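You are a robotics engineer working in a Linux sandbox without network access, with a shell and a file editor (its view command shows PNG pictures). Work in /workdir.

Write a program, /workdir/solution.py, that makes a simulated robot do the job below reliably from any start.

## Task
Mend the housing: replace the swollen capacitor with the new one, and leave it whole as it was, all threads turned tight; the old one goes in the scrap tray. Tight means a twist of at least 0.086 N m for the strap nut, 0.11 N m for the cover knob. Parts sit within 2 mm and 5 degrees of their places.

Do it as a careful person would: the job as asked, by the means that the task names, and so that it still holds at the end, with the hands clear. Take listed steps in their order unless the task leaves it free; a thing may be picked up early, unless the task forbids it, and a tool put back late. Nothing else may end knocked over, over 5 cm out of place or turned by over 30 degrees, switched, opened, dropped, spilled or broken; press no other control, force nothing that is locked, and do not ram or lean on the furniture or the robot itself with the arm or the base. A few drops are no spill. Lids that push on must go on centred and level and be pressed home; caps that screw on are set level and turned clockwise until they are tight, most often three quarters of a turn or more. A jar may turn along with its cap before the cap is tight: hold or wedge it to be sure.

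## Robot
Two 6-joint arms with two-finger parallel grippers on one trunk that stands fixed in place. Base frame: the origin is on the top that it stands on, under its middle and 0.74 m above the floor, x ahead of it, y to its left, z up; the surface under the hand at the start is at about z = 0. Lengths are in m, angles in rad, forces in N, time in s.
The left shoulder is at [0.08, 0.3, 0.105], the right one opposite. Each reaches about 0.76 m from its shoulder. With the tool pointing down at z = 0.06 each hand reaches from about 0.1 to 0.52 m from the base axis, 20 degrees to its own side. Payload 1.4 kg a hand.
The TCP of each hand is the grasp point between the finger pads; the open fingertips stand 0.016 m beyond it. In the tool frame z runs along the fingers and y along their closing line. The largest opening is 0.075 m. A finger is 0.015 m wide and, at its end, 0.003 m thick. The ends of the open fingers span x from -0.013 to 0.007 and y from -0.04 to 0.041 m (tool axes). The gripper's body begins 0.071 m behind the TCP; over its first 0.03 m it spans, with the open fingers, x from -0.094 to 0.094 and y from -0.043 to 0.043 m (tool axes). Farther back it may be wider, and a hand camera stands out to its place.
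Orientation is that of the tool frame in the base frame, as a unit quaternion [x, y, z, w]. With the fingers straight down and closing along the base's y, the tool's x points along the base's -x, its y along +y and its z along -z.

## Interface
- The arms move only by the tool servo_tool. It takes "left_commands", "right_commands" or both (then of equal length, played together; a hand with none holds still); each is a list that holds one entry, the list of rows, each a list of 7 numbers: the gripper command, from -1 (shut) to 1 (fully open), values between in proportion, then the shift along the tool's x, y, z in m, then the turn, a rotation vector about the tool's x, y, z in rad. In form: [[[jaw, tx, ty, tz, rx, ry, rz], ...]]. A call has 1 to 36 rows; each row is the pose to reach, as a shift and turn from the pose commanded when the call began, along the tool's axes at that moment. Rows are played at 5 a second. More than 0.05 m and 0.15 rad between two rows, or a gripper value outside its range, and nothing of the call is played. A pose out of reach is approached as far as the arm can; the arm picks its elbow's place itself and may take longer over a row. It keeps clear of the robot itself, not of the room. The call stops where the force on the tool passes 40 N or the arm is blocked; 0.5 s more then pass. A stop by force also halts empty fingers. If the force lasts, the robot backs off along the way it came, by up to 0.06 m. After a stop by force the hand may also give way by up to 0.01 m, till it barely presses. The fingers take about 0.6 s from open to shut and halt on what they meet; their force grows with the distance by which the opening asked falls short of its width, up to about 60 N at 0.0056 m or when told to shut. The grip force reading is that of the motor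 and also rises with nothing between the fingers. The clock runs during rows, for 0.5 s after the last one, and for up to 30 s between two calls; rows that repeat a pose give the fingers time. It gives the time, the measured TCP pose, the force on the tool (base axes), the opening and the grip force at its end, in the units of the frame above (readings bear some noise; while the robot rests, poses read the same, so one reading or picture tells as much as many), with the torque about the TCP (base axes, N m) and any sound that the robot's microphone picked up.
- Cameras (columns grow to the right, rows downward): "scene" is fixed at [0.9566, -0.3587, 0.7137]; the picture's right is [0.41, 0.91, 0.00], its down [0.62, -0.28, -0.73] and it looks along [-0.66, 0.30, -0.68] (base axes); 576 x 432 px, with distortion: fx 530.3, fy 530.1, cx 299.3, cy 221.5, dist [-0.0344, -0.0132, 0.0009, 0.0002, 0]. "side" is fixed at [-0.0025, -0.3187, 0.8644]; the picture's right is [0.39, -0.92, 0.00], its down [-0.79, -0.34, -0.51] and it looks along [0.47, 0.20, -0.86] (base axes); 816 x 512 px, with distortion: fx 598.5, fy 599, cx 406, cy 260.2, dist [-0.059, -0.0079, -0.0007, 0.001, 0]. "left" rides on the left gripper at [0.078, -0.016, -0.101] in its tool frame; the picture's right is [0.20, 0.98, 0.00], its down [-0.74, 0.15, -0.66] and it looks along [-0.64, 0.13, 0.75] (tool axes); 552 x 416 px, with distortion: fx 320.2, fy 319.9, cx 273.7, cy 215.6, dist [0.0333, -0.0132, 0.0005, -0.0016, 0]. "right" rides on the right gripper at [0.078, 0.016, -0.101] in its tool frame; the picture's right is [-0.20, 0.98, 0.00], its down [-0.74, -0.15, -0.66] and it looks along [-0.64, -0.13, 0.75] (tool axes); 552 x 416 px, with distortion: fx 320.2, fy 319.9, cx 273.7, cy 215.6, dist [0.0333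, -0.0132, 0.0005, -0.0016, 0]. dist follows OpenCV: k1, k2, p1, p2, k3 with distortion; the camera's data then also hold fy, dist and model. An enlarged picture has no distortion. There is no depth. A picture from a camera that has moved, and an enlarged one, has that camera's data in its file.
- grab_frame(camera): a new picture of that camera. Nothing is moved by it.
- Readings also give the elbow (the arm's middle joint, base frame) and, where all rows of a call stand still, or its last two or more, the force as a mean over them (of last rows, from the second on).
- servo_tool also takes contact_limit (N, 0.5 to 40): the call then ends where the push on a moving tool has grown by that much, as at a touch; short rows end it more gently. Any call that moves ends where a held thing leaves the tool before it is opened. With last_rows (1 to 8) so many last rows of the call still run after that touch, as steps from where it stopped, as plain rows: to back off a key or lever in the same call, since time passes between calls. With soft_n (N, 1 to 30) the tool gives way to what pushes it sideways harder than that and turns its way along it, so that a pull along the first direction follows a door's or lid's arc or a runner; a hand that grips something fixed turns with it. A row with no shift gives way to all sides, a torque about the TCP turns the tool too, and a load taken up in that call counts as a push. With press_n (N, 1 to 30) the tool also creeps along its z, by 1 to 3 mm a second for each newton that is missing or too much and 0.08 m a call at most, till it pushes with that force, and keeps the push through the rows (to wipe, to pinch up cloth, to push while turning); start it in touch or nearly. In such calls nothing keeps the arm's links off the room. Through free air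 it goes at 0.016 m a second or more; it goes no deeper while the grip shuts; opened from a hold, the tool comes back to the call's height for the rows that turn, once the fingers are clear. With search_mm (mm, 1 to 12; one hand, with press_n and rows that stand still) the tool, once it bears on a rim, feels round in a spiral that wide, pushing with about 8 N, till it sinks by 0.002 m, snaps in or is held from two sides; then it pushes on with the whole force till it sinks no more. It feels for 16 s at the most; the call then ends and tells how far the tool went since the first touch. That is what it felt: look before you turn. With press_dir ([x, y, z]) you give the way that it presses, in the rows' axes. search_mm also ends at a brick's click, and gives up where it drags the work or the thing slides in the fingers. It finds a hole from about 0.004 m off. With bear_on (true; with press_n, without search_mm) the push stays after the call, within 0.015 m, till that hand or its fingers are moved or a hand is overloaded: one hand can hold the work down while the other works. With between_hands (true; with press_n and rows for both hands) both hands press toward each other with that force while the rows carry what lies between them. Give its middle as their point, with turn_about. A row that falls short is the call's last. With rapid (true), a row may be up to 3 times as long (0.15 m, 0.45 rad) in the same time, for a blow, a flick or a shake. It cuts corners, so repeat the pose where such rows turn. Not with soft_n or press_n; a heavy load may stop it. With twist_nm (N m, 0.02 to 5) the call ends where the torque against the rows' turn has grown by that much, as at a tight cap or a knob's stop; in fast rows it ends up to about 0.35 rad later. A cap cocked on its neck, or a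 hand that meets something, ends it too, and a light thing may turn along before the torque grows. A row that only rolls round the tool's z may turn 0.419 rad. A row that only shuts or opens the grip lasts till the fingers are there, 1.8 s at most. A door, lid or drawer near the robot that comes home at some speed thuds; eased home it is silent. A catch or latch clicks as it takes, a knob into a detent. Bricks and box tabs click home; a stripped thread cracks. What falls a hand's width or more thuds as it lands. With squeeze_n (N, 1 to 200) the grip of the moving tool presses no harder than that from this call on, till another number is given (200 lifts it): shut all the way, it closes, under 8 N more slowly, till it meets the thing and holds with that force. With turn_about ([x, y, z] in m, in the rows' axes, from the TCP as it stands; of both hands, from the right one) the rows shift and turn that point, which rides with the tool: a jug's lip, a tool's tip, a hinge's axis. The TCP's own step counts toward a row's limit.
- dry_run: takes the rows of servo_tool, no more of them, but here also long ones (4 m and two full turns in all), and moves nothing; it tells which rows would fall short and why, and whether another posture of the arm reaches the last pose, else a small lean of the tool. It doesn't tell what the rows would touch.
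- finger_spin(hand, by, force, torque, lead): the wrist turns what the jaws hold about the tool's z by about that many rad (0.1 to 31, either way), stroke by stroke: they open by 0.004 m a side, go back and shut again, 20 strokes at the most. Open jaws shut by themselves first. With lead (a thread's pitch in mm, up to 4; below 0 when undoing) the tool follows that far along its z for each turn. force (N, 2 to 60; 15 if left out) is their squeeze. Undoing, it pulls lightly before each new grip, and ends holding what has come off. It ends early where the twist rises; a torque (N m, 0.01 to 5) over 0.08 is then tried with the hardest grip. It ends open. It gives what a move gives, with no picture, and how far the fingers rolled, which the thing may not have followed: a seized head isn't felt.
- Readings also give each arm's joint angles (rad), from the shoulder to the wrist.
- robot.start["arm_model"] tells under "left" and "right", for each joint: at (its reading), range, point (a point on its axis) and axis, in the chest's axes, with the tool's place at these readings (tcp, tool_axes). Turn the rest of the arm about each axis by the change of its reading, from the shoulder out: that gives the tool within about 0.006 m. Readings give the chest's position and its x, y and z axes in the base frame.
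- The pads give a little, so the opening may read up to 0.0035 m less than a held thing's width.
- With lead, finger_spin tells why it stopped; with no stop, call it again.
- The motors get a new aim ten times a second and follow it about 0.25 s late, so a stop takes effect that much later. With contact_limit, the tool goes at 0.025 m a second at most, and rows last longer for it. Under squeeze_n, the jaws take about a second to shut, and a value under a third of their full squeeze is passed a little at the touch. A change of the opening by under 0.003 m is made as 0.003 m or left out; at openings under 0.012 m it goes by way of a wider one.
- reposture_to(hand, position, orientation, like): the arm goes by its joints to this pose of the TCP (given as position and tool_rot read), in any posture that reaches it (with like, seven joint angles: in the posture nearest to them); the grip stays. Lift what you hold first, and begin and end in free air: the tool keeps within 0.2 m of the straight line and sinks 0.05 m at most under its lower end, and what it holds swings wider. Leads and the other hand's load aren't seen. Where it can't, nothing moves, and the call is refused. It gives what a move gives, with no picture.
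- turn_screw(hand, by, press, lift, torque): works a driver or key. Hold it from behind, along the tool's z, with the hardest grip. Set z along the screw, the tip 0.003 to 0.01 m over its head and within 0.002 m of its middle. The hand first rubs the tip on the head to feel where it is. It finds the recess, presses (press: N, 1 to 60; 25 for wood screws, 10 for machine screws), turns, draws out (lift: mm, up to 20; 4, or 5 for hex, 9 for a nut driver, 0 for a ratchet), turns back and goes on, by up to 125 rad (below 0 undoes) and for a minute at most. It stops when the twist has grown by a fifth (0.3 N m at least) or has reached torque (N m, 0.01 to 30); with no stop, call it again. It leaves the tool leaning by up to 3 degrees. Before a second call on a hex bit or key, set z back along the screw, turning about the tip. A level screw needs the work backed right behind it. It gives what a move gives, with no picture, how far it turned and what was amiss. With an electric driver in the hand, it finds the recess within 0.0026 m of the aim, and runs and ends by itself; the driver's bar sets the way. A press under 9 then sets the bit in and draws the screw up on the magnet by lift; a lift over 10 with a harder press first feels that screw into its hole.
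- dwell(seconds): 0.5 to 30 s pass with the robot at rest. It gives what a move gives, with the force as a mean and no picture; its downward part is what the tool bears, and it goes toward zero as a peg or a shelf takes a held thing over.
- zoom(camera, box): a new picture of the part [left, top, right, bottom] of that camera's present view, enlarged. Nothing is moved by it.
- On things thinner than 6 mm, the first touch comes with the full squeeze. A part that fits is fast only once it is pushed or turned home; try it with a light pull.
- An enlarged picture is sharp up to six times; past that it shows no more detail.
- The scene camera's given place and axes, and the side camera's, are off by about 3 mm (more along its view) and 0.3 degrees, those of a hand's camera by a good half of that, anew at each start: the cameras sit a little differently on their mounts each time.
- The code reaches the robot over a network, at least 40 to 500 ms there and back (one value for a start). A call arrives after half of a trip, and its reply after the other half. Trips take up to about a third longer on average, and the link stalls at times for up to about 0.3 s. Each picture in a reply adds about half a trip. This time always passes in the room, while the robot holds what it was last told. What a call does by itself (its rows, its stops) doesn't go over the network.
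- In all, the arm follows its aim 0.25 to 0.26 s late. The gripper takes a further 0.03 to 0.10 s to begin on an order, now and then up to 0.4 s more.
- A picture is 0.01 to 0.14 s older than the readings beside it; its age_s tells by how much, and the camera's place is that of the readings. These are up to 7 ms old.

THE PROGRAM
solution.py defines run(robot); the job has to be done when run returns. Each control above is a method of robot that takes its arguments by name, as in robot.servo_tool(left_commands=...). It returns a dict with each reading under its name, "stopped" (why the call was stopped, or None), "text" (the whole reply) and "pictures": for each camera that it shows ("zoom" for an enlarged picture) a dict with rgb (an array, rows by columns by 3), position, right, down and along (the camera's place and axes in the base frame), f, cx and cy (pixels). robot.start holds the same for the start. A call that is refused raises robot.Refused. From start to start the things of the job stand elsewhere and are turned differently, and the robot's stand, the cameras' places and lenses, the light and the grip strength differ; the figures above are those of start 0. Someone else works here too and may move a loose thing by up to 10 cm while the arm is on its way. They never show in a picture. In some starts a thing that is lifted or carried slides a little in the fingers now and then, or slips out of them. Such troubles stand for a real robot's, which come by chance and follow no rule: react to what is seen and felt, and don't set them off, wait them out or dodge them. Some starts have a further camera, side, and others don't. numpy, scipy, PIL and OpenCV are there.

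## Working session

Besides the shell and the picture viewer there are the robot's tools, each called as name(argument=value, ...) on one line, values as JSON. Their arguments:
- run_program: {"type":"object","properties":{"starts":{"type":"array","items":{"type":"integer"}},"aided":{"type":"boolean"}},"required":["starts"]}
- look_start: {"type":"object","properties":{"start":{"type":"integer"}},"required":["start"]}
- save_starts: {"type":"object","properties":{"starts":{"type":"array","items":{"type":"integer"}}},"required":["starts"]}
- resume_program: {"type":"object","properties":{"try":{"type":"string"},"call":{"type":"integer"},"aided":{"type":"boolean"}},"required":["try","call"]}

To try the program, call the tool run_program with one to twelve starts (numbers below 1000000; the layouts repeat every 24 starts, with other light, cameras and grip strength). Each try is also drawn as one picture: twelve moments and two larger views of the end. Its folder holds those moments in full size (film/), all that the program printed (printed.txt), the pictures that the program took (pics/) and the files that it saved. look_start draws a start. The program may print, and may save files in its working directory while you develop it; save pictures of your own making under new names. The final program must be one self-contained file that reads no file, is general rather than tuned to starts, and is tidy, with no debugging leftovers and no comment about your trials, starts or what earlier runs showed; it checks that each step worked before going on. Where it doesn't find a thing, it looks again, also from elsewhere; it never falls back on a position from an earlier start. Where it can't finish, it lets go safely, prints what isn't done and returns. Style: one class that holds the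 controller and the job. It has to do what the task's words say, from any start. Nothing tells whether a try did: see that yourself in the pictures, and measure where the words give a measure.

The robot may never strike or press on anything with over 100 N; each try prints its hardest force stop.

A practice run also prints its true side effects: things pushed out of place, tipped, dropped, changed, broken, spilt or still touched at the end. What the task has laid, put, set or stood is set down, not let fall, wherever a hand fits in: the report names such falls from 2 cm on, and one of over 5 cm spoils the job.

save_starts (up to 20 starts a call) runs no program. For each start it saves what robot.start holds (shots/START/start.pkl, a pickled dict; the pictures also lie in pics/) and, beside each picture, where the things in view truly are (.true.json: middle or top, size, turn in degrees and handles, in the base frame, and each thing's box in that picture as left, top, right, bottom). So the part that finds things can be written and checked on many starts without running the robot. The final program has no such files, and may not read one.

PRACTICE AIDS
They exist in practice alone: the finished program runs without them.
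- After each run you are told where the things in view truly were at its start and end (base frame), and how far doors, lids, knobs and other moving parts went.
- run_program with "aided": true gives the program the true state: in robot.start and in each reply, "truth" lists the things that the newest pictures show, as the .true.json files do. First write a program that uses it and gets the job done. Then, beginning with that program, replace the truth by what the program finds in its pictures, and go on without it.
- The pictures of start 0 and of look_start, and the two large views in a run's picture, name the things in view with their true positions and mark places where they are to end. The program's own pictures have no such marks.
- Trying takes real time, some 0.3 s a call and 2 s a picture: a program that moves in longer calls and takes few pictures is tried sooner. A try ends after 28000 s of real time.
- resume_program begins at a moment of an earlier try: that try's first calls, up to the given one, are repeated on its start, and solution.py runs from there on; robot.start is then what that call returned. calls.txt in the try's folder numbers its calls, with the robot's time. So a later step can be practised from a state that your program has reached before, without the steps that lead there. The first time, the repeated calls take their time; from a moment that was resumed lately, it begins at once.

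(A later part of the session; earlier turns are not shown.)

```bash
cd /workdir; cat src/e_control.py; cat dev/mix.py
```

```text
# ------------------------------------------------------------------ the job

class Unfinished(Exception):
    """The job cannot go on."""


class Mishap(Exception):
    """A step went wrong and may be tried again."""


# What the readings miss, and where the housing stands: the joints' offsets, ripple and play, the shift and tilt of the arm's
# foot, the shift of the hand off its roll axis, the turn of its camera about the fingertips, and the housing's x, y and yaw.
BEND, FOOT, HAND, CAMERA, SITE = slice(0, 19), slice(19, 24), slice(24, 27), slice(27, 30), slice(30, 33)
FIX_DOUBT = np.r_[np.r_[1.2, 1.2, 1.2, 2, 2, 3, [0.25] * 12, 0.05] * DEG, [5 * MM] * 3, [0.7 * DEG] * 2,
                  MM, MM, 0.3 * MM, [0.2 * DEG] * 3, 4 * MM, 4 * MM, 0.05]
FLEX = np.array([0, 0.05, 0.12, 0.33, 1.1, 0]) * DEG  # how far each joint gives for each N m
PLAY = np.array([-0.12, 0, 0, 0, 0, 0]) * DEG  # how far each joint stays behind its motor
SLACK = np.array([3.5, 6.5, 9, 5.5, 2, 4]) * 1e-3  # how far each joint trails its command
STRETCHED = 0.9  # the angle of the elbow under which the arm is slow to settle
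ROLLS = np.array([0, 0.5, -0.5, 1, -1, 1.3, -1.3, 1.55, -1.55, 1.8, -1.8])  # yaws of the hand from the outward direction
WIDE = 0.075
HOVER = 0.024  # the height over a part of the housing at which the hand arrives and leaves
# Steps round a seat that has been missed, in ever other directions and slowly widening.
PROBES = [(1 + count / 12) * level(2.4 * count) for count in range(13)]


class Job:
    def __init__(self, robot):
        self.robot = robot
        self.reading = robot.start
        self.arms = {side: self.read_arm(side) for side in ("left", "right")}
        self.arm = self.arms["right"]
        self.things = {}
        self.held = None
        self.sightings = []
        self.reserved = {}
        self.barred = []
        self.sounds = ""
        self.cells = lattice((0.15, 0), 0.7, 0.005)
        self.bare, self.beyond = np.zeros((2, len(self.cells)), bool)
        self.yaw_known = False

    # -------------------------------------------------------------- readings

    def read_arm(self, side):
        start = self.robot.start
        model = start["arm_model"][side]
        chest = pose(start["chest position"], np.array(start["chest axes"], float).T)
        limits = np.array(model["range"])[JOINTS]
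        tool = pose(model["tcp"], Rotation.from_matrix(np.array(model["tool_axes"]).T).as_matrix())
        arm = SimpleNamespace(side=side, at=np.array(model["at"])[JOINTS], low=limits[:, 0], high=limits[:, 1],
                              points=carry(chest, np.array(model["point"])[JOINTS]), tool=chest @ tool,
                              axes=unit(np.array(model["axis"])[JOINTS]) @ chest[:3, :3].T, lens=make_view(start["pictures"][side]),
                              lens_shift=np.zeros(3), jaw=1.0, sense=0.0, lead=np.zeros(6), guess=0 * FIX_DOUBT, fix=0 * FIX_DOUBT)
        arm.mount = inverse(self.read_pose(arm)) @ arm.lens.pose
        arm.skin = hand_skin(arm.mount)
        return arm

    def receive(self, reading):
        self.reading = reading
        self.sounds += str(reading.get("heard", ""))

    def value(self, name, arm=None):
        return np.asarray(self.reading[f"{(arm or self.arm).side}_{name}"], float)

    def joints(self, arm=None):
        return self.value("joint angles", arm)[JOINTS]

    def gap(self):
        return float(self.value("finger_gap"))

    def read_pose(self, arm=None):
        arm = arm or self.arm
        return pose(self.value("position", arm), chain(arm, self.joints(arm))[0][:3, :3])

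    def fine_joints(self):
        """The joint readings, refined by the finer reading of the hand's position."""
        q = self.joints()
        tool, points, axes = chain(self.arm, q)
        return q + np.linalg.pinv(jacobian(tool[:3, 3], points, axes)[:3], 0.05) @ (self.value("position") - tool[:3, 3])

    def bending(self, q, sense):
        """How the corrections of the joints act on their angles."""
        return np.c_[np.eye(6), np.diag(np.sin(2 * q)), np.diag(np.cos(2 * q)), np.eye(6)[0] * sense]

    def true_arm(self, q, sense=None):
        """The arm's model with the corrections that hold near this posture."""
        arm, sense = self.arm, self.arm.sense if sense is None else sense
        error = FLEX * gravity_torques(*chain(arm, q)) + PLAY * sense + self.bending(q, sense) @ arm.fix[BEND]
        foot = nudged(pose(arm.points[0]), np.r_[arm.fix[FOOT], 0]) @ pose(-arm.points[0])
        return SimpleNamespace(at=arm.at - error, points=carry(foot, arm.points), axes=arm.axes @ foot[:3, :3].T,
                               tool=foot @ arm.tool @ pose(arm.fix[HAND]), low=arm.low, high=arm.high)

    def true_chain(self, q, sense=None):
        return chain(self.true_arm(q, sense), q)

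    def true_pose(self, q, read, sense):
        return self.true_chain(q, sense)[0] @ inverse(chain(self.arm, q)[0]) @ read

    def tool(self):
        """Where the hand truly is, as far as is known."""
        return self.true_pose(self.joints(), self.read_pose(), self.arm.sense)

    def camera_mount(self):
        return pose(TIP, rot(self.arm.fix[CAMERA])) @ pose(self.arm.lens_shift - TIP) @ self.arm.mount

    def housing(self):
        x, y, yaw = self.arm.fix[SITE]
        return upright((x, y, 0), yaw)

    def outward(self, point):
        return heading(point - self.arm.points[0])

    def hand_yaw(self):
        tool = self.tool()
        out = self.outward(tool[:3, 3])
        return out + wrap(facing(tool) - out)

    def reach(self, points, arm=None):
        """How far points lie from the arm's base, seen from above."""
        return np.linalg.norm((points - (arm or self.arm).points[0])[..., :2], axis=-1)

    def joints_for(self, goal, near=None, margin=0.04):
        """The joint readings at which the hand truly is at goal, or None."""
        arm, q = self.arm, near
        if near is None:
            out, q = self.outward(goal[:3, 3]), arm.at.copy()
            q[0] += arm.axes[0, 2] * wrap(out - self.outward(arm.tool[:3, 3]))
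            q[5] += np.sign(arm.axes[5, 2]) * wrap(facing(goal) - out)
            if not arm.low[5] - 0.5 < q[5] < arm.high[5] + 0.5:
                return None
        for _ in range(2):
            q = solve_joints(self.true_arm(q), goal, q, margin)
            if q is None:
                break
        return q

    # -------------------------------------------------------------- learning the arm's errors

    def note(self, view, place, information, flat=False):
        """Take a sighting of the housing, or of something flat on the table, into the arm's corrections."""
        turn = np.kron(np.eye(2), view.pose[:3, :3])
        self.sightings.append(SimpleNamespace(q=view.q, sense=view.sense, read=view.read, flat=flat,
                                              seen=inverse(view.pose) @ place, information=turn.T @ information @ turn))
        self.calibrate(view.q)
        self.place_view(view)
        return view.pose @ self.sightings[-1].seen

    def calibrate(self, near):
        """Fit the corrections to all sightings, trusting most the recent ones from postures like this one."""
        arm = self.arm
        for _ in range(3):
            normal = np.diag(1 / FIX_DOUBT ** 2)
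            target = normal @ (arm.guess - arm.fix)
            for age, sighting in enumerate(self.sightings[::-1]):
                tool, points, axes = self.true_chain(sighting.q, sighting.sense)
                tool = tool @ inverse(chain(arm, sighting.q)[0]) @ sighting.read
                camera = tool @ self.camera_mount()
                place = camera @ sighting.seen
                by_joints = jacobian(place[:3, 3], points, axes)
                by_turn = jacobian(place[:3, 3], carry(tool, TIP), tool[:3, :3].T)
                by_tilt = jacobian(place[:3, 3], points[:1], np.eye(3)[:2])
                rates = np.c_[by_joints @ self.bending(sighting.q, sighting.sense), np.eye(6)[:, :3], by_tilt,
                              np.eye(6)[:, :3] @ tool[:3, :3], by_turn, -np.eye(6)[:, [0, 1, 5]] * (not sighting.flat)]
                turn = np.kron(np.eye(2), camera[:3, :3])
                spread = np.linalg.inv(turn @ sighting.information @ turn.T + 1e-3 * np.eye(6))
                slack = (0.01 + min(0.09, 0.3 * np.abs(sighting.q - near).max() + 0.02 * age)) * DEG
                doubt = [1, 1, 0.7 * MM, 0.5 * DEG, 0.5 * DEG, 10] if sighting.flat else [0.1 * MM] * 3 + [0.1 * DEG] * 3
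                weight = np.linalg.inv(spread + by_joints @ by_joints.T * slack ** 2 + np.diag(doubt) ** 2)
                error = difference(flattened(place) if sighting.flat else self.housing(), place)
                sighting.misfit = error @ weight @ error
                weight /= 1 + sighting.misfit / 60
                normal += rates.T @ weight @ rates
                target += rates.T @ weight @ error
            arm.fix += np.linalg.solve(normal, target)

    def move_housing(self, place):
        """Take it that the housing now stands at this place, and keep what its sightings have taught."""
        place = flattened(place)
        change = inverse(self.housing()) @ place
        for sighting in self.sightings:
            if not sighting.flat:
                sighting.seen = sighting.seen @ change
        step = np.r_[place[:2, 3], heading(place[:3, 0])] - self.arm.fix[SITE]
        self.arm.guess[SITE] += step
        self.arm.fix[SITE] += step

    # -------------------------------------------------------------- moving

    def command(self, rows, bound=False, **options):
        """Play rows, and keep track of how far each joint's command leads the joint; bound: something holds the hand."""
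        arm, before = self.arm, self.fine_joints()
        aim = chain(arm, before + arm.lead)[0] @ pose(rows[-1][1:4], rot(rows[-1][4:]))
        self.receive(self.robot.servo_tool(**{f"{arm.side}_commands": [rows]}, **options))
        stopped = self.reading["stopped"]
        aimed = None if stopped else solve_joints(arm, aim, self.joints(), -0.1)
        if not stopped and (aimed is None or aimed[2] < STRETCHED or not bound and (np.abs(aimed - self.joints()) > SLACK + 0.02).any()):
            self.come_to_rest()
        elif stopped and self.held:
            self.receive(self.robot.dwell(seconds=1.5))
        after = self.fine_joints()
        arm.sense = float(np.clip(arm.sense + (after[0] - before[0]) / 0.003, -1, 1))
        arm.lead = np.zeros(6) if aimed is None else aimed - after
        if not bound:
            arm.lead = np.clip(arm.lead, -SLACK, SLACK)
        if self.held and self.gap() < 0.75 * min(self.held.width, self.held.kind.size.min()):
            name = self.held.name
            self.lose(self.held)
            raise Mishap(f"the {name} slipped out of the fingers")
        if stopped and "twist_nm" not in options:
            raise Mishap(f"a move was cut short: {stopped}")
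        return stopped

    def come_to_rest(self):
        for _ in range(6):
            before = self.value("position")
            self.receive(self.robot.dwell(seconds=0.5))
            if np.linalg.norm(self.value("position") - before) < 0.8 * MM:
                break

    def play(self, path, jaw=None, **options):
        """Move through these joint readings, taking up the joints' slack, after setting the jaw if that is given."""
        arm, rows, stopped = self.arm, [], None
        last, lead, poses = self.fine_joints(), np.clip(arm.lead, -SLACK, SLACK), []
        for q in path:
            lead, last = np.clip(lead + 1.5 * (q - last), -SLACK, SLACK), q
            poses.append(chain(arm, np.clip(q + lead, arm.low, arm.high))[0])
        if jaw is not None:
            arm.jaw, rows = jaw, [[jaw, 0, 0, 0, 0, 0, 0]]
        while (poses or rows) and not stopped:
            origin, last, turn = inverse(chain(arm, self.fine_joints() + arm.lead)[0]), np.eye(4), np.zeros(3)
            while poses:
                step = difference(origin @ poses[0], last)
                count = int(max(np.linalg.norm(step[:3]) / 0.048, np.linalg.norm(step[3:]) / (0.44 if "rapid" in options else 0.148))) + 1
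                if len(rows) + count > 36:
                    break
                for k in range(count):
                    row = nudged(last, step * (k + 1) / count)
                    turn = unwound(rotvec(row), turn)
                    rows.append([arm.jaw, *row[:3, 3].tolist(), *turn.tolist()])
                last = origin @ poses.pop(0)
            stopped, rows = self.command(rows, **options), []
        return stopped

    def straight(self, goal, pace=0.03, start=None, near=None, margin=0.005):
        """Joint readings along a straight line to goal, or None where the arm cannot follow it."""
        start, near = (self.tool(), self.joints()) if start is None else (start, near)
        step = difference(goal, start)
        count = int(max(np.linalg.norm(step[:3]) / pace, np.linalg.norm(step[3:]) / min(0.13, 20 * pace))) + 1
        path = []
        for k in range(count):
            near = self.joints_for(nudged(start, step * (k + 1) / count), near, margin)
            if near is None:
                return None
            path.append(near)
        return path

    def slide(self, goal, pace=0.02, **options):
        path = self.straight(goal, pace)
        if path is None:
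            raise Mishap("a place is out of the arm's reach")
        return self.play(path, **options)

    def follow(self, poses, **options):
        """Move through poses that lie close together."""
        q, path = self.joints(), []
        for goal in poses:
            q = self.joints_for(goal, q, 0.005)
            if q is None:
                raise Mishap("a place is out of the arm's reach")
            path.append(q)
        return self.play(path, **options)

    def draw_back(self, shift):
        """Move the hand as much of this shift as the arm can, or else straight up."""
        shifts = (share * way for way in (shift, np.linalg.norm(shift) * EZ) for share in (1, 0.8, 0.6, 0.3))
        self.play(next(filter(None, (self.straight(shifted(self.tool(), way), 0.01) for way in shifts)), []))

    def rise(self, height):
        self.draw_back(height * EZ)

    def off(self, goal):
        """How far the fingertips are from where this pose has them."""
        return np.linalg.norm(carry(self.tool(), TIP) - carry(goal, TIP))

    def settle(self, goal, tolerance=0.5 * MM, tries=3):
        """Creep to goal until the hand rests within tolerance of it."""
        for _ in range(tries):
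            error = difference(goal, self.tool())
            if np.linalg.norm(error[:3]) + 0.03 * np.linalg.norm(error[3:]) < tolerance:
                break
            self.slide(goal, 0.01)

    def sweep(self, q0, q1):
        """Joint readings in even steps from one posture to another."""
        fine = [chain(self.arm, q0 + (q1 - q0) * share)[0] for share in np.linspace(0, 1, 9)]
        steps = np.array([difference(b, a) for a, b in zip(fine, fine[1:])])
        length = max(np.linalg.norm(steps[:, :3], axis=1).max() / 0.04, np.linalg.norm(steps[:, 3:], axis=1).max() / 0.13)
        count = int(max(8 * length, np.abs(q1 - q0).max() / 0.16)) + 1
        return [q0 + (q1 - q0) * (k + 1) / count for k in range(count)]

    def set_jaw(self, opening=None, **options):
        """Open the fingers to this width, or shut them."""
        self.play([], jaw_for(opening), **options)


# ---- development only
import pickle, time, traceback, glob, io, os, gzip
np.set_printoptions(precision=1, suppress=True, linewidth=170)
KINDS={k:globals()[k] for k in 'HOUSING TRAY BOARD LEAFLET COVER KNOB NUT STRAP CAPACITOR SWOLLEN'.split()}
class Pk(pickle.Pickler):
    def persistent_id(s,o): return next((k for k,v in KINDS.items() if v is o),None)
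class Un(pickle.Unpickler):
    def persistent_load(s,k): return KINDS[k]
class Cut(Exception): pass
class Proxy:
    def __init__(s,robot): s.r=robot; s.start=robot.start; s.Refused=robot.Refused; s.n=0; s.truth={}
    def __getattr__(s,k):
        f=getattr(s.r,k)
        def g(**a):
            if s.n>MAXCALL: raise Cut()
            r=f(**a); s.n+=1
            for k,t in enumerate(r.get('truth') or []): s.truth[t['name']+(str(k%2) if 'nut' in t['name'] else '')]=t
            return r
        return g
FITS=[]; _fit=fit_shape
def fit_shape(views,shape,*a,**k):
    f=_fit(views,shape,*a,**k); f.view=views[0]; f.shape=shape; FITS.append(f); del FITS[:-200]; return f
TRACE=open('trace.txt','w'); LOG=open('log.pkl','wb'); LASTV=[None]
def record(*x): Pk(LOG).dump(x); LOG.flush()
class Dev(Job):
    def __init__(s,robot,resume=None):
        robot=Proxy(robot); s.first=0; s.nv=0; s.t0=time.time()
        if resume:
            d=Un(gzip.open('/workdir/runs/%s/%d.ck'%resume,'rb')).load(); robot.start=dict(robot.start,**d.pop('start')); robot.n=d.pop('n'); vars(s).update(dict(barred=[],sounds=''),**d); [(vars(t).setdefault('misses',0),vars(t).setdefault('doubts',0),vars(t).setdefault('fallen',True if t.holder=='table' and t.local is not None and (t.local[2,2]<.7 or not t.sure) else False)) for t in s.things.values()]; s.robot=robot; s.first=resume[1]+(resume[0]<'039' and resume[1]>2)
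            for a in s.arms.values(): a.skin=hand_skin(a.mount)
            s.cells=lattice((0.15, 0), 0.7, 0.005); vars(s).setdefault('beyond',s.bare&False)
        else: super().__init__(robot)
    def log(s,*a): print('%d %.0f'%(s.robot.n,s.reading['t']),*a,file=TRACE,flush=True)
    def checkpoint(s,name):
        d={k:v for k,v in vars(s).items() if k not in('robot','t0','cells')}; d['reading']={k:v for k,v in s.reading.items() if k!='pictures'}
        for a in s.arms.values(): a.lens.rgb=a.lens.image=a.lens.blind=None
        with gzip.open('%s.ck'%name,'wb',1) as f: Pk(f).dump(dict(d,start=dict(s.robot.start,pictures=dict.fromkeys(s.robot.start['pictures'])),n=s.robot.n))
    def steps(s):
        def wrap_(k,words,step):
            def f(*a):
                if s.first<=k:
                    s.first=k+1; s.checkpoint(k); s.log('== STEP',k,words,'real %.0f'%(time.time()-s.t0))
                try: return step(*a)
                except (Mishap,Unfinished) as e:
                    s.log('!!',type(e).__name__,str(e)[:90],'@','>'.join(x.name for x in traceback.extract_tb(e.__traceback__)[1:] if x.name not in('g','f'))); s.checkpoint(100+s.robot.n); raise
            return f
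        return [(w,wrap_(k,w,st),*n) for k,(w,st,*n) in enumerate(super().steps())][s.first:LAST]
    def look(s,*a,**k):
        v=super().look(*a,**k); v.n=s.nv=s.nv+1; v.call=s.robot.n; LASTV[0]=v
        d={k:x for k,x in vars(v).items() if k not in('image','rgb','blind')}
        record('view',dict(d,rgb=cv2.imencode('.png',v.rgb)[1],blind=cv2.imencode('.png',v.blind)[1],mount=s.camera_mount(),truth=s.robot.truth)); return v
    def command(s,rows,bound=False,**o):
        try: return super().command(rows,bound,**o)
        finally:
            r=s.reading; h=s.arm.side; extra=[l for l in r['text'].split('\n') if 'heard' in l or 'short' in l]
            record('call',dict(n=s.robot.n,side=h,rows=rows,o=o,tool=s.tool(),lead=s.arm.lead,housing=s.housing(),rd={k:v for k,v in r.items() if k not in('pictures','truth')}))
            if extra or r['stopped'] and 'torque grew' not in r['stopped']: s.log('   call',str(r['stopped'])[:70],*[x[-90:] for x in extra],'F',np.array(r[h+'_wrist_force']))
    def play(s,path,jaw=None,**o):
        if DROP and s.held and len(path)>2 and sys._getframe(1).f_code.co_name=='approach':
            if not hasattr(s,'rng'): s.rng=np.random.default_rng(int(s.robot.start['pictures']['scene']['rgb'].sum()) if s.robot.start['pictures']['scene'] else SEED); s.drops=0
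            if s.drops<DROP['most'] and s.rng.random()<DROP.get(s.held.name.split()[0],0):
                s.drops+=1; k=s.rng.integers(1,len(path)); super().play(path[:k]); s.log(' DROP',s.held.name,s.middle(s.held)*1e3)
                s.robot.servo_tool(**{s.arm.side+'_commands':[[[jaw_for(s.gap()+.008),0,0,0,0,0,0]]]}); s.set_jaw(); s.set_jaw(); path=path[k:]
        return super().play(path,jaw,**o)
    def press(s,goal,depth,*a,**k):
        h=super().press(goal,depth,*a,**k); s.log('  press %.0f -> %.1f'%(depth*1e3,h*1e3),'off',difference(s.tool(),goal)[:2]*1e3,'F',s.value('wrist_force'),sys._getframe(1).f_code.co_name); return h
    def follow(s,poses,**o):
        r=super().follow(poses,**o)
        if sys._getframe(1).f_code.co_name=='close': s.log('  rock h %.1f'%((s.tool()[2,3]-poses[-1][2,3])*1e3+1),'F',s.value('wrist_force'))
        return r
    def grasp(s,t,w):
        s.log(' grasp',t.name,'lean %.0f r %.0f'%(np.arccos(-s.tool()[2,2])/DEG,s.reach(s.tool()[:3,3])*1e3))
        super().grasp(t,w); s.log('   gap %.1f/%.1f'%(s.gap()*1e3,w*1e3))
    def missed(s,t,w): s.log('   MISS gap %.1f/%.1f'%(s.gap()*1e3,w*1e3)); super().missed(t,w)
    def reach_into(s,t,aim): s.log('  reach_into'); super().reach_into(t,aim)
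    def turning_range(s,t):
        r=super().turning_range(t); s.log('  range lean %.2f span %.2f'%(r[0],r[2]-r[1])); return r
    def release(s,holder,place,o):
        s.log(' release',s.held.name,holder,place[:3,3]*1e3,'tilt %.0f'%(np.arccos(min(1,place[2,2]))/DEG)); super().release(holder,place,o)
    def stroke(s,t,grip,a,b,rise,pull=0.0,*x,**k):
        r=super().stroke(t,grip,a,b,rise,pull,*x,**k); d=carry(s.tool(),TIP)-s.place_on_thread(t)-t.kind.hold*EZ
        s.log('  %s %.2f pull %.0f raised %.1f d%s gap %.1f Tz %.2f'%('stroke' if k.get('bound') else 'back',s.hand_yaw()-a,pull*1e3,t.raised*1e3,d*1e3,s.gap()*1e3,s.value('wrist_torque')[2]),'STOP' if r else '')
        return r
import sys
def traced(name,what):
    def g(s,*a,**k):
        t=s.things['housing'] if what=='housing' else s.held if what=='held' else a[0] if what=='arg' else None
        if t and t.local is None: t=None; what_=None
        else: what_=what
        FITS.clear(); P=(t.local if what=='held' else s.place(t)) if t else None; r='raised'
        try: r=getattr(Job,name)(s,*a,**k); return r
        finally:
            out=''; v=LASTV[0]
            if t: Q=t.local if what=='held' else s.place(t); d=difference(Q,P); out='%s d%s r%s'%(t.name,d[:3]*1e3,d[3:]/DEG)
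            F=[f for f in FITS if f.view.rgb is v.rgb]
            if F:
                f=next((f for f in F if t and np.allclose(f.place[:3,3],t.local[:3,3])),None) or max(F[-(3 if name=='sight_seated' else 12):],key=lambda f:f.support)
                im=v.rgb.copy(); im[v.blind>0]=(im[v.blind>0]*.7+[40,0,40]).astype(np.uint8)
                for u in trace(f.view,f.shape,f.place)[1]: cv2.circle(im,tuple(np.round(u*16).astype(int)),16,(0,255,0),-1,cv2.LINE_AA,4)
                cv2.imwrite('v%03d.jpg'%v.n,im[...,::-1]); out+=' sup %.2f n%d v%d'%(f.support,f.count,v.n)
            if t: record('sight',dict(fn=name,name=t.name,kind=t.kind,prior=P,after=Q,v=v.n,square=getattr(t,'square',None)))
            if what_ in('arg','housing'):
                m=s.middle(t); c=[x for n,x in s.robot.truth.items() if 'centre' in x and {'old':'swollen','housing':'brown'}.get(t.name.split()[0],t.name.split()[0]) in n and not(t.name=='cover' and 'knob' in n)]
                if c:
                    x=min(c,key=lambda x:np.linalg.norm(m-x['centre'])); out+=' err%s'%((m-x['centre'])*1e3).round()
                    if x['tilt'] or Q[2,2]<.99: out+=' tilt %.0f/%.0f'%(np.arccos(min(1,Q[2,2]))/DEG,x['tilt'])
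            if what=='housing' and s.sightings: out+=' mis %.0f'%s.sightings[-1].misfit
            s.log('  '+name,'' if r is True or r is np.True_ or r is None else 'h %.1f tilt %.1f'%(r[0]*1e3,r[1]/DEG) if isinstance(r,tuple) else str(r),out); FITS.clear()
    setattr(Dev,name,g)
for n,w in(('sight_housing','housing'),('scan_housing','housing'),('sight_held','held'),('sight','arg'),('make_out','arg'),('spot','arg'),('sight_flat','arg'),('find_camera',None),('check_face','arg'),('sight_seated','arg')):
    if hasattr(Job,n): traced(n,w)
RESUME=None; LAST=None; DROP=None; SEED=1; MAXCALL=1e9
def run(robot):
    j=Dev(robot,RESUME)
    try: j.mend()
    except Cut: pass
    finally: j.log('== END')
```

```bash
cd /workdir; cat tmp/f.sh; cat dev/fake.py; cat tmp/ed.py; cat tmp/r.sh; cat tmp/st.sh; cat tmp/c.py; cat tmp/s.py
```

```text
export OMP_NUM_THREADS=1; cd /workdir; a=(); b=(); i=0
for k in "$@"; do if ((i%2)); then b+=($k); else a+=($k); fi; ((i++)); done
(timeout 560 python3 dev/fake.py "${a[@]}" | uniq | cut -c1-700 > tmp/fa.txt & timeout 560 python3 dev/fake.py "${b[@]}" | uniq | cut -c1-700 > tmp/fb.txt; wait); cat tmp/fa.txt tmp/fb.txt
"""kinematic stand-in for planning tests"""
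exec(open('/workdir/dev/off.py').read()); exec(''.join(open(f).read() for f in sorted(glob.glob('/workdir/src/[e-y]_*.py'))))
class Fake:
    class Refused(Exception): pass
    def __init__(s,k,side=True):
        s.start=pickle.load(open(f'/workdir/shots/{k}/start.pkl','rb')); s.rd={a:b for a,b in s.start.items()}; s.cmd={}; s.n=0; s.turns={}
        if not side: s.start['pictures'].pop('side')
    def grab_frame(s,camera): return s.start
    def dwell(s,seconds): return s.rd
    def servo_tool(s,left_commands=None,right_commands=None,**o):
        j=s.job; h='left' if left_commands else 'right'; rows=np.array((left_commands or right_commands)[0]); arm=j.arms[h]; s.n+=1
        q=np.array(s.rd[h+'_joint angles'])[JOINTS]; C=s.cmd.get(h,chain(arm,q)[0]); last=np.zeros(6); stop=None; tq=0; gap=s.rd[h+'_finger_gap']
        assert 1<=len(rows)<=36
        for r in rows:
            d=r[1:]-last; last=r[1:]; k=3 if o.get('rapid') else 1
            assert np.linalg.norm(d[:3])<=.05*k and np.linalg.norm(rotvec(rot(r[4:])@rot(r[4:]-d[3:]).T))<=.15*k,('row',d)
            want=(r[0]+1)*.0375; T=j.true_chain(q)[0]; near=None
            if j.held: near=j.held
            elif want<gap:
                c=[t for t in j.things.values() if hasattr(t.kind,'hold') and not(t.holder=='housing' and j.closed() and t.name not in('knob','cover'))]
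                near=min(c,key=lambda t:np.linalg.norm(carry(j.place(t),[0,0,t.kind.hold if j.place(t)[2,2]>.99 else t.kind.middle[2]])-carry(T,[0,0,.012])),default=None)
            else: near=getattr(s,'near',None)
            w=0
            if near:
                P=carry(inverse(T)@j.place(near),np.vstack([skin(x,.003) for x in near.kind.solids[-1:]])); P=P[(np.abs(P[:,0])<.009)&(np.abs(P[:,2]-.008)<.007)&(np.abs(P[:,1])<.04)]
                w=np.ptp(P[:,1])-.001 if len(P) else 0
                if j.place(near)[2,2]>.99 and np.linalg.norm(carry(j.place(near),near.kind.hold*EZ)-carry(T,[0,0,.012]))<.012: w=near.kind.width-.001
                if j.held: w=j.held.width
            s.near=near if want<w else None
            gap=max(want,min(w,gap))
            G=C@pose(r[1:4],rot(r[4:])); qc=solve_joints(arm,G,q,-.02)
            if qc is None: print('   SHORT'); continue
            q1=q+np.sign(qc-q)*(np.abs(qc-q)-SLACK).clip(0); T1=j.true_chain(q1)[0]; dz=0; t=s.near
            if t is not None:
                L=j.held.local if j.held else None
                if t.kind.pitch and (t.holder=='housing' or j.held and np.linalg.norm((T1@L)[:2,3]-j.home(t)[:2,3])<.004):
                    u=s.turns.get(t.name,0.); z=(T1@L)[2,3]-j.home(t)[2,3] if j.held else carry(T1,[0,0,.012])[2]-t.kind.hold-j.home(t)[2,3]
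                    if u<6 or z<t.kind.rest+.0005: u+=wrap(facing(T1)-facing(T))/2/np.pi
                    if u<-.01:
                        tq=.3; stop='twist' if 'twist_nm' in o else None; s.turns[t.name]=-.009; break
                    s.turns[t.name]=u=min(u,6); dz=u*t.kind.pitch-z
                    if u>=6: dz=max(dz,0)
                elif j.held:
                    P=T1@L; floor=.004 if j.in_tray(t) else 0
                    dz=max(0,floor-carry(P,t.kind.skin)[:,2].min())
                    if hasattr(t,'seat') and np.linalg.norm(P[:2,3]-j.home(t)[:2,3])<.004: dz=max(dz,j.home(t)[2,3]-P[2,3])
            if dz:
                q2=solve_joints(arm,shifted(chain(arm,q1)[0],dz*EZ),q1,-.02); q1=q1 if q2 is None else q2
            q=q1; s.rd['t']+=.2
        s.cmd[h]=G if not stop else chain(arm,q)[0]; a=np.zeros(7); a[JOINTS]=q
        s.rd=dict(s.rd,t=s.rd['t']+.9,stopped=stop,text='',heard='snap',**{h+'_wrist_torque':[0,0,tq],h+'_joint angles':a,h+'_position':chain(arm,q)[0][:3,3],h+'_finger_gap':gap})
        return s.rd
def true_place(t,kind):
    R=rot(EZ*t['yaw']*DEG)@rot(EX*t['tilt']*DEG); return pose(np.array(t['centre'])-R@kind.middle,R)
class FakeJob(Job):
    def __init__(s,k,side=True):
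        r=Fake(k,side); r.job=s; super().__init__(r); s.T=truths(k); s.log=[]; s.t0=time.time(); s.looks=0
    def look(s,*a): s.looks+=1; s.robot.rd['t']+=.6; return s.arm.lens
    def find_camera(s): return True
    def map_table(s,views):
        if views[0] is not s.arm.lens: super().map_table(views)
    def take_stock(s):
        V=s.room_views(); s.survey(V); T=s.T
        if 'new capacitor' not in s.things: s.things['new capacitor']=new_thing(name='new capacitor',kind=CAPACITOR,holder='table',local=pose(np.array(T.get('new capacitor',T['spares board'])['centre'])*(1,1,0)),sure=False)
        for n,tn,kind in(('tray','scrap tray',TRAY),('board','spares board',BOARD)):
            if tn in T: s.things[n]=new_thing(name=n,kind=kind,holder='table',local=flattened(true_place(T[tn],kind)),sure=True)
        s.map_table(V)
    def sight_housing(s,reach=0,view=None):
        s.looks+=1; s.robot.rd['t']+=.6
        if not s.closed() and not s.yaw_known:
            p=s.housing(); s.move_housing(upright(p[:3,3],s.T['brown switch housing']['yaw']*DEG)); s.things['cover'].seat=inverse(s.housing())@p@s.things['cover'].seat; s.yaw_known=True
        return True
    def sight(s,t,reach=0):
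        s.looks+=1
        if t.local[2,2]>.99: t.local=upright(t.local[:3,3],heading(t.local[:3,0]))
        return True
    def sight_held(s,*a,**k): return True
    def sight_seated(s,t,*a,**k): return 0,0
    def spot(s,t,point):
        if t.name=='new capacitor' and not getattr(t,'seen',0): t.local=true_place(s.T[t.name],t.kind); t.seen=1
        return True
    def release(s,holder,place,opening):
        t=s.held; T=s.tool()
        if holder=='table': s.log.append('%s>r%.0f%s'%(t.name[:3],s.reach(place[:3,3])*1000,'' if place[2,2]>.99 else 'L%.0f'%(np.arccos(place[2,2])/DEG)))
        super().release(holder,place,opening)
    def pick(s,t,goal,w,o):
        if t.local[2,2]<.99: s.log.append('[r%.0f l%.0f ro%.0f s%.0f o%.0f]'%(s.reach(goal[:3,3])*1000,np.arccos(-goal[2,2])/DEG,wrap(facing(goal)-s.outward(goal[:3,3]))/DEG,np.arccos(-goal[:3,2]@t.local[:3,2])/DEG,o*1000))
        super().pick(t,goal,w,o)
    def turning_range(s,t):
        r=super().turning_range(t); x='%s:%.2f/%.1f'%(t.name[-2:],r[0],r[2]-r[1])
        if x not in s.log: s.log.append(x)
        return r
    def attempt(s,step,*a):
        import traceback
        def f(*a):
            try: return step(*a)
            except Mishap as e: print('  at',step.__name__,*[x.name for x in a],'>'.join(f.name for f in traceback.extract_tb(e.__traceback__)[1:]),e); raise Unfinished('mishap')
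        return super().attempt(f,*a)
if __name__=='__main__':
    import traceback
    for k in map(int,sys.argv[1:]):
        j=FakeJob(k)
        try:
            for _,st,*n in j.steps(): j.attempt(st,*[j.things[x] for x in n])
            res='OK'
        except Unfinished as e: res=f'UNFINISHED {e}'
        except Exception: res=' '.join(f.name for f in traceback.extract_tb(sys.exc_info()[2]))+' '+traceback.format_exc()[-200:]
        print(k,j.arm.side[0],res,'| sim %.0f calls %d cpu %.0f |'%(j.robot.rd['t'],j.robot.n,time.time()-j.t0),' '.join(j.log),flush=True)
        pickle.dump({k:v for k,v in vars(j).items() if k not in('robot','things','held')},open('/workdir/tmp/fake.pkl','wb')) if 0 else 0
def sub(f,a,b,n=1):
    f='/workdir/src/'+[x for x in __import__('os').listdir('/workdir/src') if x.startswith(f)][0] if '/' not in f else f
    s=open(f).read(); assert s.count(a)>=1,(f,a); assert n==0 or s.count(a)==1,('many',f,a); open(f,'w').write(s.replace(a,b))
def redef(f,name,text):
    """replace a method or function"""
    import re
    f='/workdir/src/'+[x for x in __import__('os').listdir('/workdir/src') if x.startswith(f)][0]
    s=open(f).read(); m=re.search(r'^( *)def %s\(.*?(?=^\1(?:def |# ---)|^[^ \n]|\Z)'%name,s[0:],re.S|re.M) if 0 else None
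    L=s.split('\n'); i=[k for k,l in enumerate(L) if l.lstrip().startswith('def %s('%name) and len(l)-len(l.lstrip())<=4]; assert len(i)==1,(name,i); i=i[0]; ind=len(L[i])-len(L[i].lstrip()); k=i+1
    while k<len(L) and (not L[k].strip() or len(L[k])-len(L[k].lstrip())>ind): k+=1
    while not L[k-1].strip(): k-=1
    new=text.strip('\n').split('\n') if text.strip() else []
    if not new:
        while k<len(L)-1 and not L[k].strip(): k+=1
    open(f,'w').write('\n'.join(L[:i]+new+L[k:]))
# r.sh run step [last]: build for a resume
cd /workdir; echo "RESUME=('$1',$2); LAST=${3:-None}" > tmp/cfg.py; ./mk.sh dev/mix.py tmp/cfg.py $4; grep -m1 "STEP $2 " runs/$1/trace.txt
# st.sh run fromstep tostep [width]
awk "/STEP $2 /{f=1} /STEP $3 /{f=0} f" runs/$1/trace.txt | grep -v -E '(stroke|back) .*[0-9] $' | sed -e 's/  */ /g' | cut -c1-${4:-140}
exec(open('/workdir/dev/off.py').read()); np.set_printoptions(precision=1)
d=load(sys.argv[1],False)
for c in d.calls:
    if int(sys.argv[2])<=c['n']<=int(sys.argv[3]):
        r=c["rd"]; h=c["side"]; T=inverse(c['housing'])@c['tool'] if len(sys.argv)<5 else c['tool']
        print(c['n'],'t%.1f'%r['t'],'n%d'%len(c['rows']),'j%.2f'%c['rows'][-1][0],np.array(c['rows'][-1][1:4])*1e3,'tip',carry(T,[0,0,.012])*1e3,'F',np.array(r[h+'_wrist_force']),'Tz %.2f'%r[h+'_wrist_torque'][2],'g%.1f'%(r[h+'_finger_gap']*1e3),'L',c['lead']*1e3,''.join(k[0] for k in c['o']))
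exec(open('/workdir/dev/off.py').read())
ims=[]; r=None
for k in sys.argv[3:]:
    if '_start' in k: r=glob.glob(f'/workdir/runs/{k}')[0]; tag=k.split('start')[1]; continue
    f=glob.glob(f'{r}/v{int(k):03d}.jpg' if k.isdigit() else f'{r}/{k}')
    if not f: print('none',k); continue
    im=cv2.imread(f[0])[...,::-1]; ims.append(label(cv2.resize(im,(552,int(552*im.shape[0]/im.shape[1])),interpolation=cv2.INTER_AREA),tag+':'+k))
mont(ims,int(sys.argv[1]),scale=float(sys.argv[2]))
```

```bash
cd /workdir; cat dev/off.py | head -95; grep -n -E "knob" runs/042_start6/trace.txt | tail -40 | cut -c1-150; python3 tmp/s.py 4 0.7 042_start6 119 120 121 122 123 124 125 126
```

```text
"""offline helpers: exec(open('dev/off.py').read())"""
import sys,pickle,glob,json,time
exec(''.join(open(f).read() for f in sorted(glob.glob('/workdir/src/[a-d]_*.py'))))
np.set_printoptions(precision=2, suppress=True, linewidth=170)
def toolof(rd,h): return pose(rd[h+'_position'],Rotation.from_quat(rd[h+'_tool_rot']).as_matrix())
def blindfingers(v,M,gap,grow=0.002):
    for s in finger_solids(gap):
        P=carry(M,s); L=carry(inverse(v.pose),P)
        paint(v,v.blind,P,grow*v.focal[0]/0.13)
def draw(v,shape=None,place=None,s=2,col=(0,255,0),im=None,blind=True):
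    if im is None:
        im=v.rgb.copy()
        if blind: im[v.blind>0]=(im[v.blind>0]*0.7+[40,0,40]).astype(np.uint8)
        im=cv2.resize(im,None,fx=s,fy=s,interpolation=cv2.INTER_CUBIC)
    if shape is not None:
        for u in trace(v,shape,place)[1]: cv2.circle(im,tuple(np.round(((u+.5)*s-.5)*16).astype(int)),14,col,-1,cv2.LINE_AA,4)
    return im
def mont(ims,n,f='/workdir/tmp/a.png',scale=1):
    h=max(i.shape[0] for i in ims); w=max(i.shape[1] for i in ims)
    M=np.zeros((h*((len(ims)+n-1)//n),w*n,3),np.uint8)
    for k,i in enumerate(ims): M[k//n*h:k//n*h+i.shape[0],k%n*w:k%n*w+i.shape[1]]=i
    if scale!=1: M=cv2.resize(M,None,fx=scale,fy=scale,interpolation=cv2.INTER_AREA)
    cv2.imwrite(f,M[...,::-1])
def tune(items,shape,PD,keys,spread,its=4,reach=.0008,sd=1.0):
    """items: list of [view,place]; refines PD and the places"""
    P0=dict(PD)
    for it in range(its):
        n=len(keys); A=np.eye(n)/sd**2; b=np.array([P0[k]-PD[k] for k in keys])/sd**2; back=[]; allg=[]
        for v,pl in items:
            rates,gaps,cl,gr=measure_edges(v,shape,pl,reach); X0=trace(v,shape,pl)[0]; D=[]
            H=np.zeros((n+6,n+6)); r=np.zeros(n+6)
            for k in keys:
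                PD[k]+=1e-5; X1=trace(v,shape,pl)[0]; PD[k]-=1e-5
                if len(X1)!=len(X0) or len(gaps)==0: break
                D.append(((X1-X0)*rates[:,:3]).sum(1)/1e-5)
            else:
                no=np.hypot(.4*gr,.0001); Jm=np.c_[np.array(D).T,rates]; w=cl/(1+(gaps/no/2)**2)**2/no**2/4
                H=Jm.T@(Jm*w[:,None]); r=Jm.T@(gaps*w); allg.append(gaps[cl>.5])
            H[n:,n:]+=np.diag(1/np.square(spread)); Hi=np.linalg.inv(H[n:,n:]); K=H[:n,n:]@Hi
            A+=H[:n,:n]-K@H[n:,:n]; b+=r[:n]-K@r[n:]; back.append((Hi,H[n:,:n],r[n:]))
        d=np.linalg.solve(A,b)
        for k,x in zip(keys,d): PD[k]+=x
        for item,(Hi,B,r) in zip(items,back): item[1]=nudged(item[1],Hi@(r-B@d))
        print('median gap %.3f'%(np.median(np.abs(np.concatenate(allg)))*1000),{k:round(float(PD[k]),2) for k in keys})
    print('sd',dict(zip(keys,np.sqrt(np.diag(np.linalg.inv(A))).round(2).tolist())))
def load(run):
    d=pickle.load(open(glob.glob(f'/workdir/runs/{run}/log.pkl')[0],'rb')); V=[]
    for x in d['views']:
        v=SimpleNamespace(**x); v.image=cv2.GaussianBlur(np.log(v.rgb.astype(np.float32)+16),(0,0),0.9); V.append(v)
    d['views']=V; return SimpleNamespace(**d)
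def label(im,t):
    im=np.ascontiguousarray(im).copy(); cv2.putText(im,str(t),(4,18),0,0.6,(0,255,255),2); return im
def truths(k):
    T={}
    for f in glob.glob(f'/workdir/shots/{k}/pics/*.true.json'):
        for t in json.load(open(f))['things']: T[t['name']]=t
    return T
KINDS={k:globals()[k] for k in 'HOUSING TRAY BOARD LEAFLET COVER KNOB NUT STRAP CAPACITOR SWOLLEN'.split()}
class Un(pickle.Unpickler):
    def persistent_load(s,k): return KINDS[k]
def load(run,images=True):
    d=Un(open(glob.glob(f'/workdir/runs/{run}/log.pkl')[0],'rb')).load(); V={}
    for x in d['views']:
        v=SimpleNamespace(**x); V[v.n]=v
        if images: v.image=cv2.GaussianBlur(np.log(v.rgb.astype(np.float32)+16),(0,0),0.9)
    d['views']=V; return SimpleNamespace(**d)
def load(run,images=True):
    f=open(glob.glob(f'/workdir/runs/{run}/log.pkl')[0],'rb'); d=SimpleNamespace(views={},calls=[],sights=[])
    while True:
        try: k,x=Un(f).load()
        except Exception: break
        if k=='call': d.calls.append(x)
        elif k=='sight': d.sights.append(SimpleNamespace(**x))
        else: v=d.views[x['n']]=SimpleNamespace(**x); v.packed=True; images and unpack(v)
    return d
def unpack(v):
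    if v.packed: v.rgb=cv2.imdecode(v.rgb,-1); v.blind=cv2.imdecode(v.blind,-1); v.image=cv2.GaussianBlur(np.log(v.rgb.astype(np.float32)+16),(0,0),0.9); v.packed=False
    return v
def items(name,fns=None,runs='*'):
    out=[]
    for f in sorted(glob.glob(f'/workdir/tmp/items/{name}_{runs}.pkl')):
        for d in pickle.load(open(f,'rb')):
            if fns and d['fn'] not in fns: continue
            d=SimpleNamespace(**d); v=d.view=SimpleNamespace(**d.view); v.rgb=cv2.imdecode(v.rgb,-1); v.blind=cv2.imdecode(v.blind,-1)
            v.image=cv2.GaussianBlur(np.log(v.rgb.astype(np.float32)+16),(0,0),0.9)
            if d.fn=='sight_held': v.pose=v.tool@v.mount; d.prior=v.tool@d.prior; d.after=v.tool@d.after
            d.id=d.run[-2:]+':'+str(v.n); out.append(d)
    return out
def crop(d,r,size=640,place=None):
    v=d.view; P=d.after if place is None else place; u=project(v,P[:3,3]); h=int(r*v.focal[0]/np.linalg.norm(P[:3,3]-v.pose[:3,3])); return u,h
580:1297 1793   sight  knob d[ 1.1 -1.2  1.9] r[ 0.  0. -0.] sup 0.89 n73 v214 err[-3. -2.  4.] tilt 0/180
581:1299 1795   sight  knob d[-0.3  0.8 -0.4] r[ 0.  0. -0.] sup 0.85 n73 v215 err[-3. -1.  4.] tilt 0/180
582:1302 1798  grasp knob lean 13 r 318
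585:1307 1806   sight_held  knob d[0.8 0.1 0.5] r[-0.   0.4  0. ] sup 1.00 n34 v217
589:1321 1817   sight_held  knob d[-0.1 -0.   0.2] r[-0.   0.1  0. ] sup 1.00 n33 v219
593:1335 1828   sight_held  knob d[-0. -0.  0.] r[-0.   0.1  0. ] sup 1.00 n33 v221
597:1349 1840   sight_held  knob d[-0.  0.  0.] r[-0.  -0.3  0. ] sup 1.00 n33 v223
600:1357 1852   sight_held  knob d[ 0.1  0.1 -0.2] r[-0.  -0.1  0. ] sup 1.00 n33 v224
602:1359 1854  release knob table [ 357.8 -305.5    0.6] tilt 0
603:1362 1858 !! Mishap the knob does not go onto its seat @ put_on>start_thread>seat
605:1366 1862   sight  knob d[ 0.3 -0.3  1.6] r[ 0.  0. -0.] sup 0.76 n73 v225 err[-7. -5.  2.] tilt 0/180
606:1368 1864   sight  knob d[-0.4  0.8  0.2] r[ 0.  0. -0.] sup 0.80 n73 v226 err[-7. -4.  2.] tilt 0/180
607:1372 1868  grasp knob lean 12 r 294
610:1377 1878   sight_held  knob d[0.4 0.1 0.6] r[-0.   0.7  0. ] sup 1.00 n33 v228
614:1391 1889   sight_held  knob d[-0.1 -0.   0.1] r[-0.   0.1  0. ] sup 1.00 n32 v230
618:1405 1901   sight_held  knob d[-0.1 -0.   0.1] r[-0.   0.1  0. ] sup 1.00 n33 v232
622:1419 1912   sight_held  knob d[-0.2 -0.1  0.2] r[-0.  -0.2  0. ] sup 1.00 n33 v234
625:1427 1924   sight_held  knob d[ 0.2  0.1 -0.3] r[-0.  -0.1  0. ] sup 1.00 n33 v235
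627:1429 1926  release knob table [ 414.1 -299.3    0.3] tilt 0
628:1432 1930 !! Mishap the knob does not go onto its seat @ put_on>start_thread>seat
630:1436 1934   sight  knob d[-0.2 -0.5  1.6] r[ 0.  0. -0.] sup 0.83 n73 v236 err[-5. -7.  2.] tilt 0/180
631:1438 1936   sight  knob d[-0.   0.4 -0.1] r[ 0.  0. -0.] sup 0.84 n73 v237 err[-5. -6.  2.] tilt 0/180
632:1441 1939  grasp knob lean 13 r 352
635:1446 1949   sight_held  knob d[ 0.2 -0.   0.2] r[ 0.   0.2 -0. ] sup 0.96 n37 v239
639:1460 1960   sight_held  knob d[-0.  0.  0.] r[ 0.   0.1 -0. ] sup 1.00 n37 v241
643:1474 1972   sight_held  knob d[0. 0. 0.] r[ 0.   0.2 -0. ] sup 0.97 n36 v243
647:1488 1984   sight_held  knob d[-0.1 -0.1  0.1] r[ 0. -0. -0.] sup 0.97 n36 v245
650:1496 1994   sight_held  knob d[ 0.1  0.  -0.2] r[ 0.  0. -0.] sup 0.97 n37 v246
652:1498 1997  release knob table [275.4 -97.9   2. ] tilt 0
653:1501 2000 !! Mishap the knob does not go onto its seat @ put_on>start_thread>seat
655:1505 2004   sight  knob d[ 1.  -0.2  2. ] r[ 0.  0. -0.] sup 0.93 n73 v247 err[-4. -1.  4.] tilt 0/180
656:1507 2006   sight  knob d[-0.4 -0.4 -0.2] r[ 0.  0. -0.] sup 0.92 n73 v248 err[-4. -1.  4.] tilt 0/180
657:1511 2010  grasp knob lean 13 r 292
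660:1516 2018   sight_held  knob d[0.  0.1 0.7] r[-0.   0.5  0. ] sup 1.00 n34 v250
664:1530 2029   sight_held  knob d[ 0.1  0.1 -0. ] r[ 0.   0.2 -0. ] sup 0.94 n34 v252
668:1544 2041   sight_held  knob d[-0.1 -0.   0.1] r[-0.  -0.3  0. ] sup 1.00 n34 v254
672:1558 2053   sight_held  knob d[-0.1 -0.   0.1] r[-0.   0.1  0. ] sup 1.00 n34 v256
675:1566 2064   sight_held  knob d[ 0.2  0.  -0.3] r[-0.  -0.1  0. ] sup 1.00 n34 v257
677:1568 2067  release knob table [ 309.7 -290.8    0.7] tilt 0
678:1571 2071 !! Mishap the knob does not go onto its seat @ put_on>start_thread>seat
none 119
```

```bash
cd /workdir; python3 tmp/s.py 4 0.7 042_start6 214 215 225 226 236 237 247 248; grep -n -E "  (sight|spot|make_out) .*knob" runs/04[23]*/trace.txt 2>/dev/null | grep -v "start6" | head -12 | cut -c1-150; ls tmp/items
```

```text
runs/042_start0/trace.txt:390:769 1425   sight  knob d[-0.7  0.5 -0.3] r[0. 0. 0.] sup 0.94 n73 v132 err[-10.  -1.   1.]
runs/042_start0/trace.txt:391:771 1428   sight  knob d[-0.   0.   0.5] r[ 0.  0. -0.] sup 0.93 n73 v133 err[-10.  -1.   2.]
runs/042_start11/trace.txt:496:941 1798   sight  knob d[-6.8 -3.5  1. ] r[0. 0. 0.] sup 0.97 n73 v184 err[ 4. -1.  1.]
runs/042_start11/trace.txt:497:943 1800   sight  knob d[-0.1 -0.2 -0.3] r[0. 0. 0.] sup 0.98 n73 v185 err[ 3. -2.  1.]
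runs/042_start8/trace.txt:324:579 1009   make_out  knob d[-5.3  1.1  0.5] r[0. 0. 0.] sup 0.89 n74 v94 err[0. 1. 1.]
runs/042_start8/trace.txt:325:579 1009   spot  knob d[-5.3  1.1  0.5] r[0. 0. 0.] err[0. 1. 1.]
runs/042_start8/trace.txt:327:582 1015   sight  knob d[ 0.3 -0.8  0.4] r[ 0.  0. -0.] sup 0.90 n73 v95 err[ 1. -0.  1.]
runs/042_start8/trace.txt:328:584 1016   sight  knob d[ 1.3 -0.  -0.1] r[ 0.  0. -0.] sup 0.92 n73 v96 err[ 2. -0.  1.]
capacitor_033_start72.pkl
capacitor_033_start73.pkl
capacitor_033_start77.pkl
capacitor_033_start80.pkl
capacitor_033_start83.pkl
capacitor_033_start91.pkl
cover_033_start72.pkl
cover_033_start73.pkl
cover_033_start77.pkl
cover_033_start83.pkl
cover_033_start91.pkl
knob_033_start72.pkl
knob_033_start73.pkl
knob_033_start77.pkl
knob_033_start83.pkl
knob_033_start91.pkl
nut_033_start72.pkl
nut_033_start73.pkl
nut_033_start77.pkl
nut_033_start83.pkl
nut_033_start91.pkl
strap_033_start72.pkl
strap_033_start73.pkl
strap_033_start77.pkl
strap_033_start83.pkl
strap_033_start91.pkl
```

```bash
cd /workdir; python3 tmp/s.py 4 0.7 042_start6 214 225 236 247 042_start0 132 042_start11 184 042_start8 94 95
```

```text
(no output)
```

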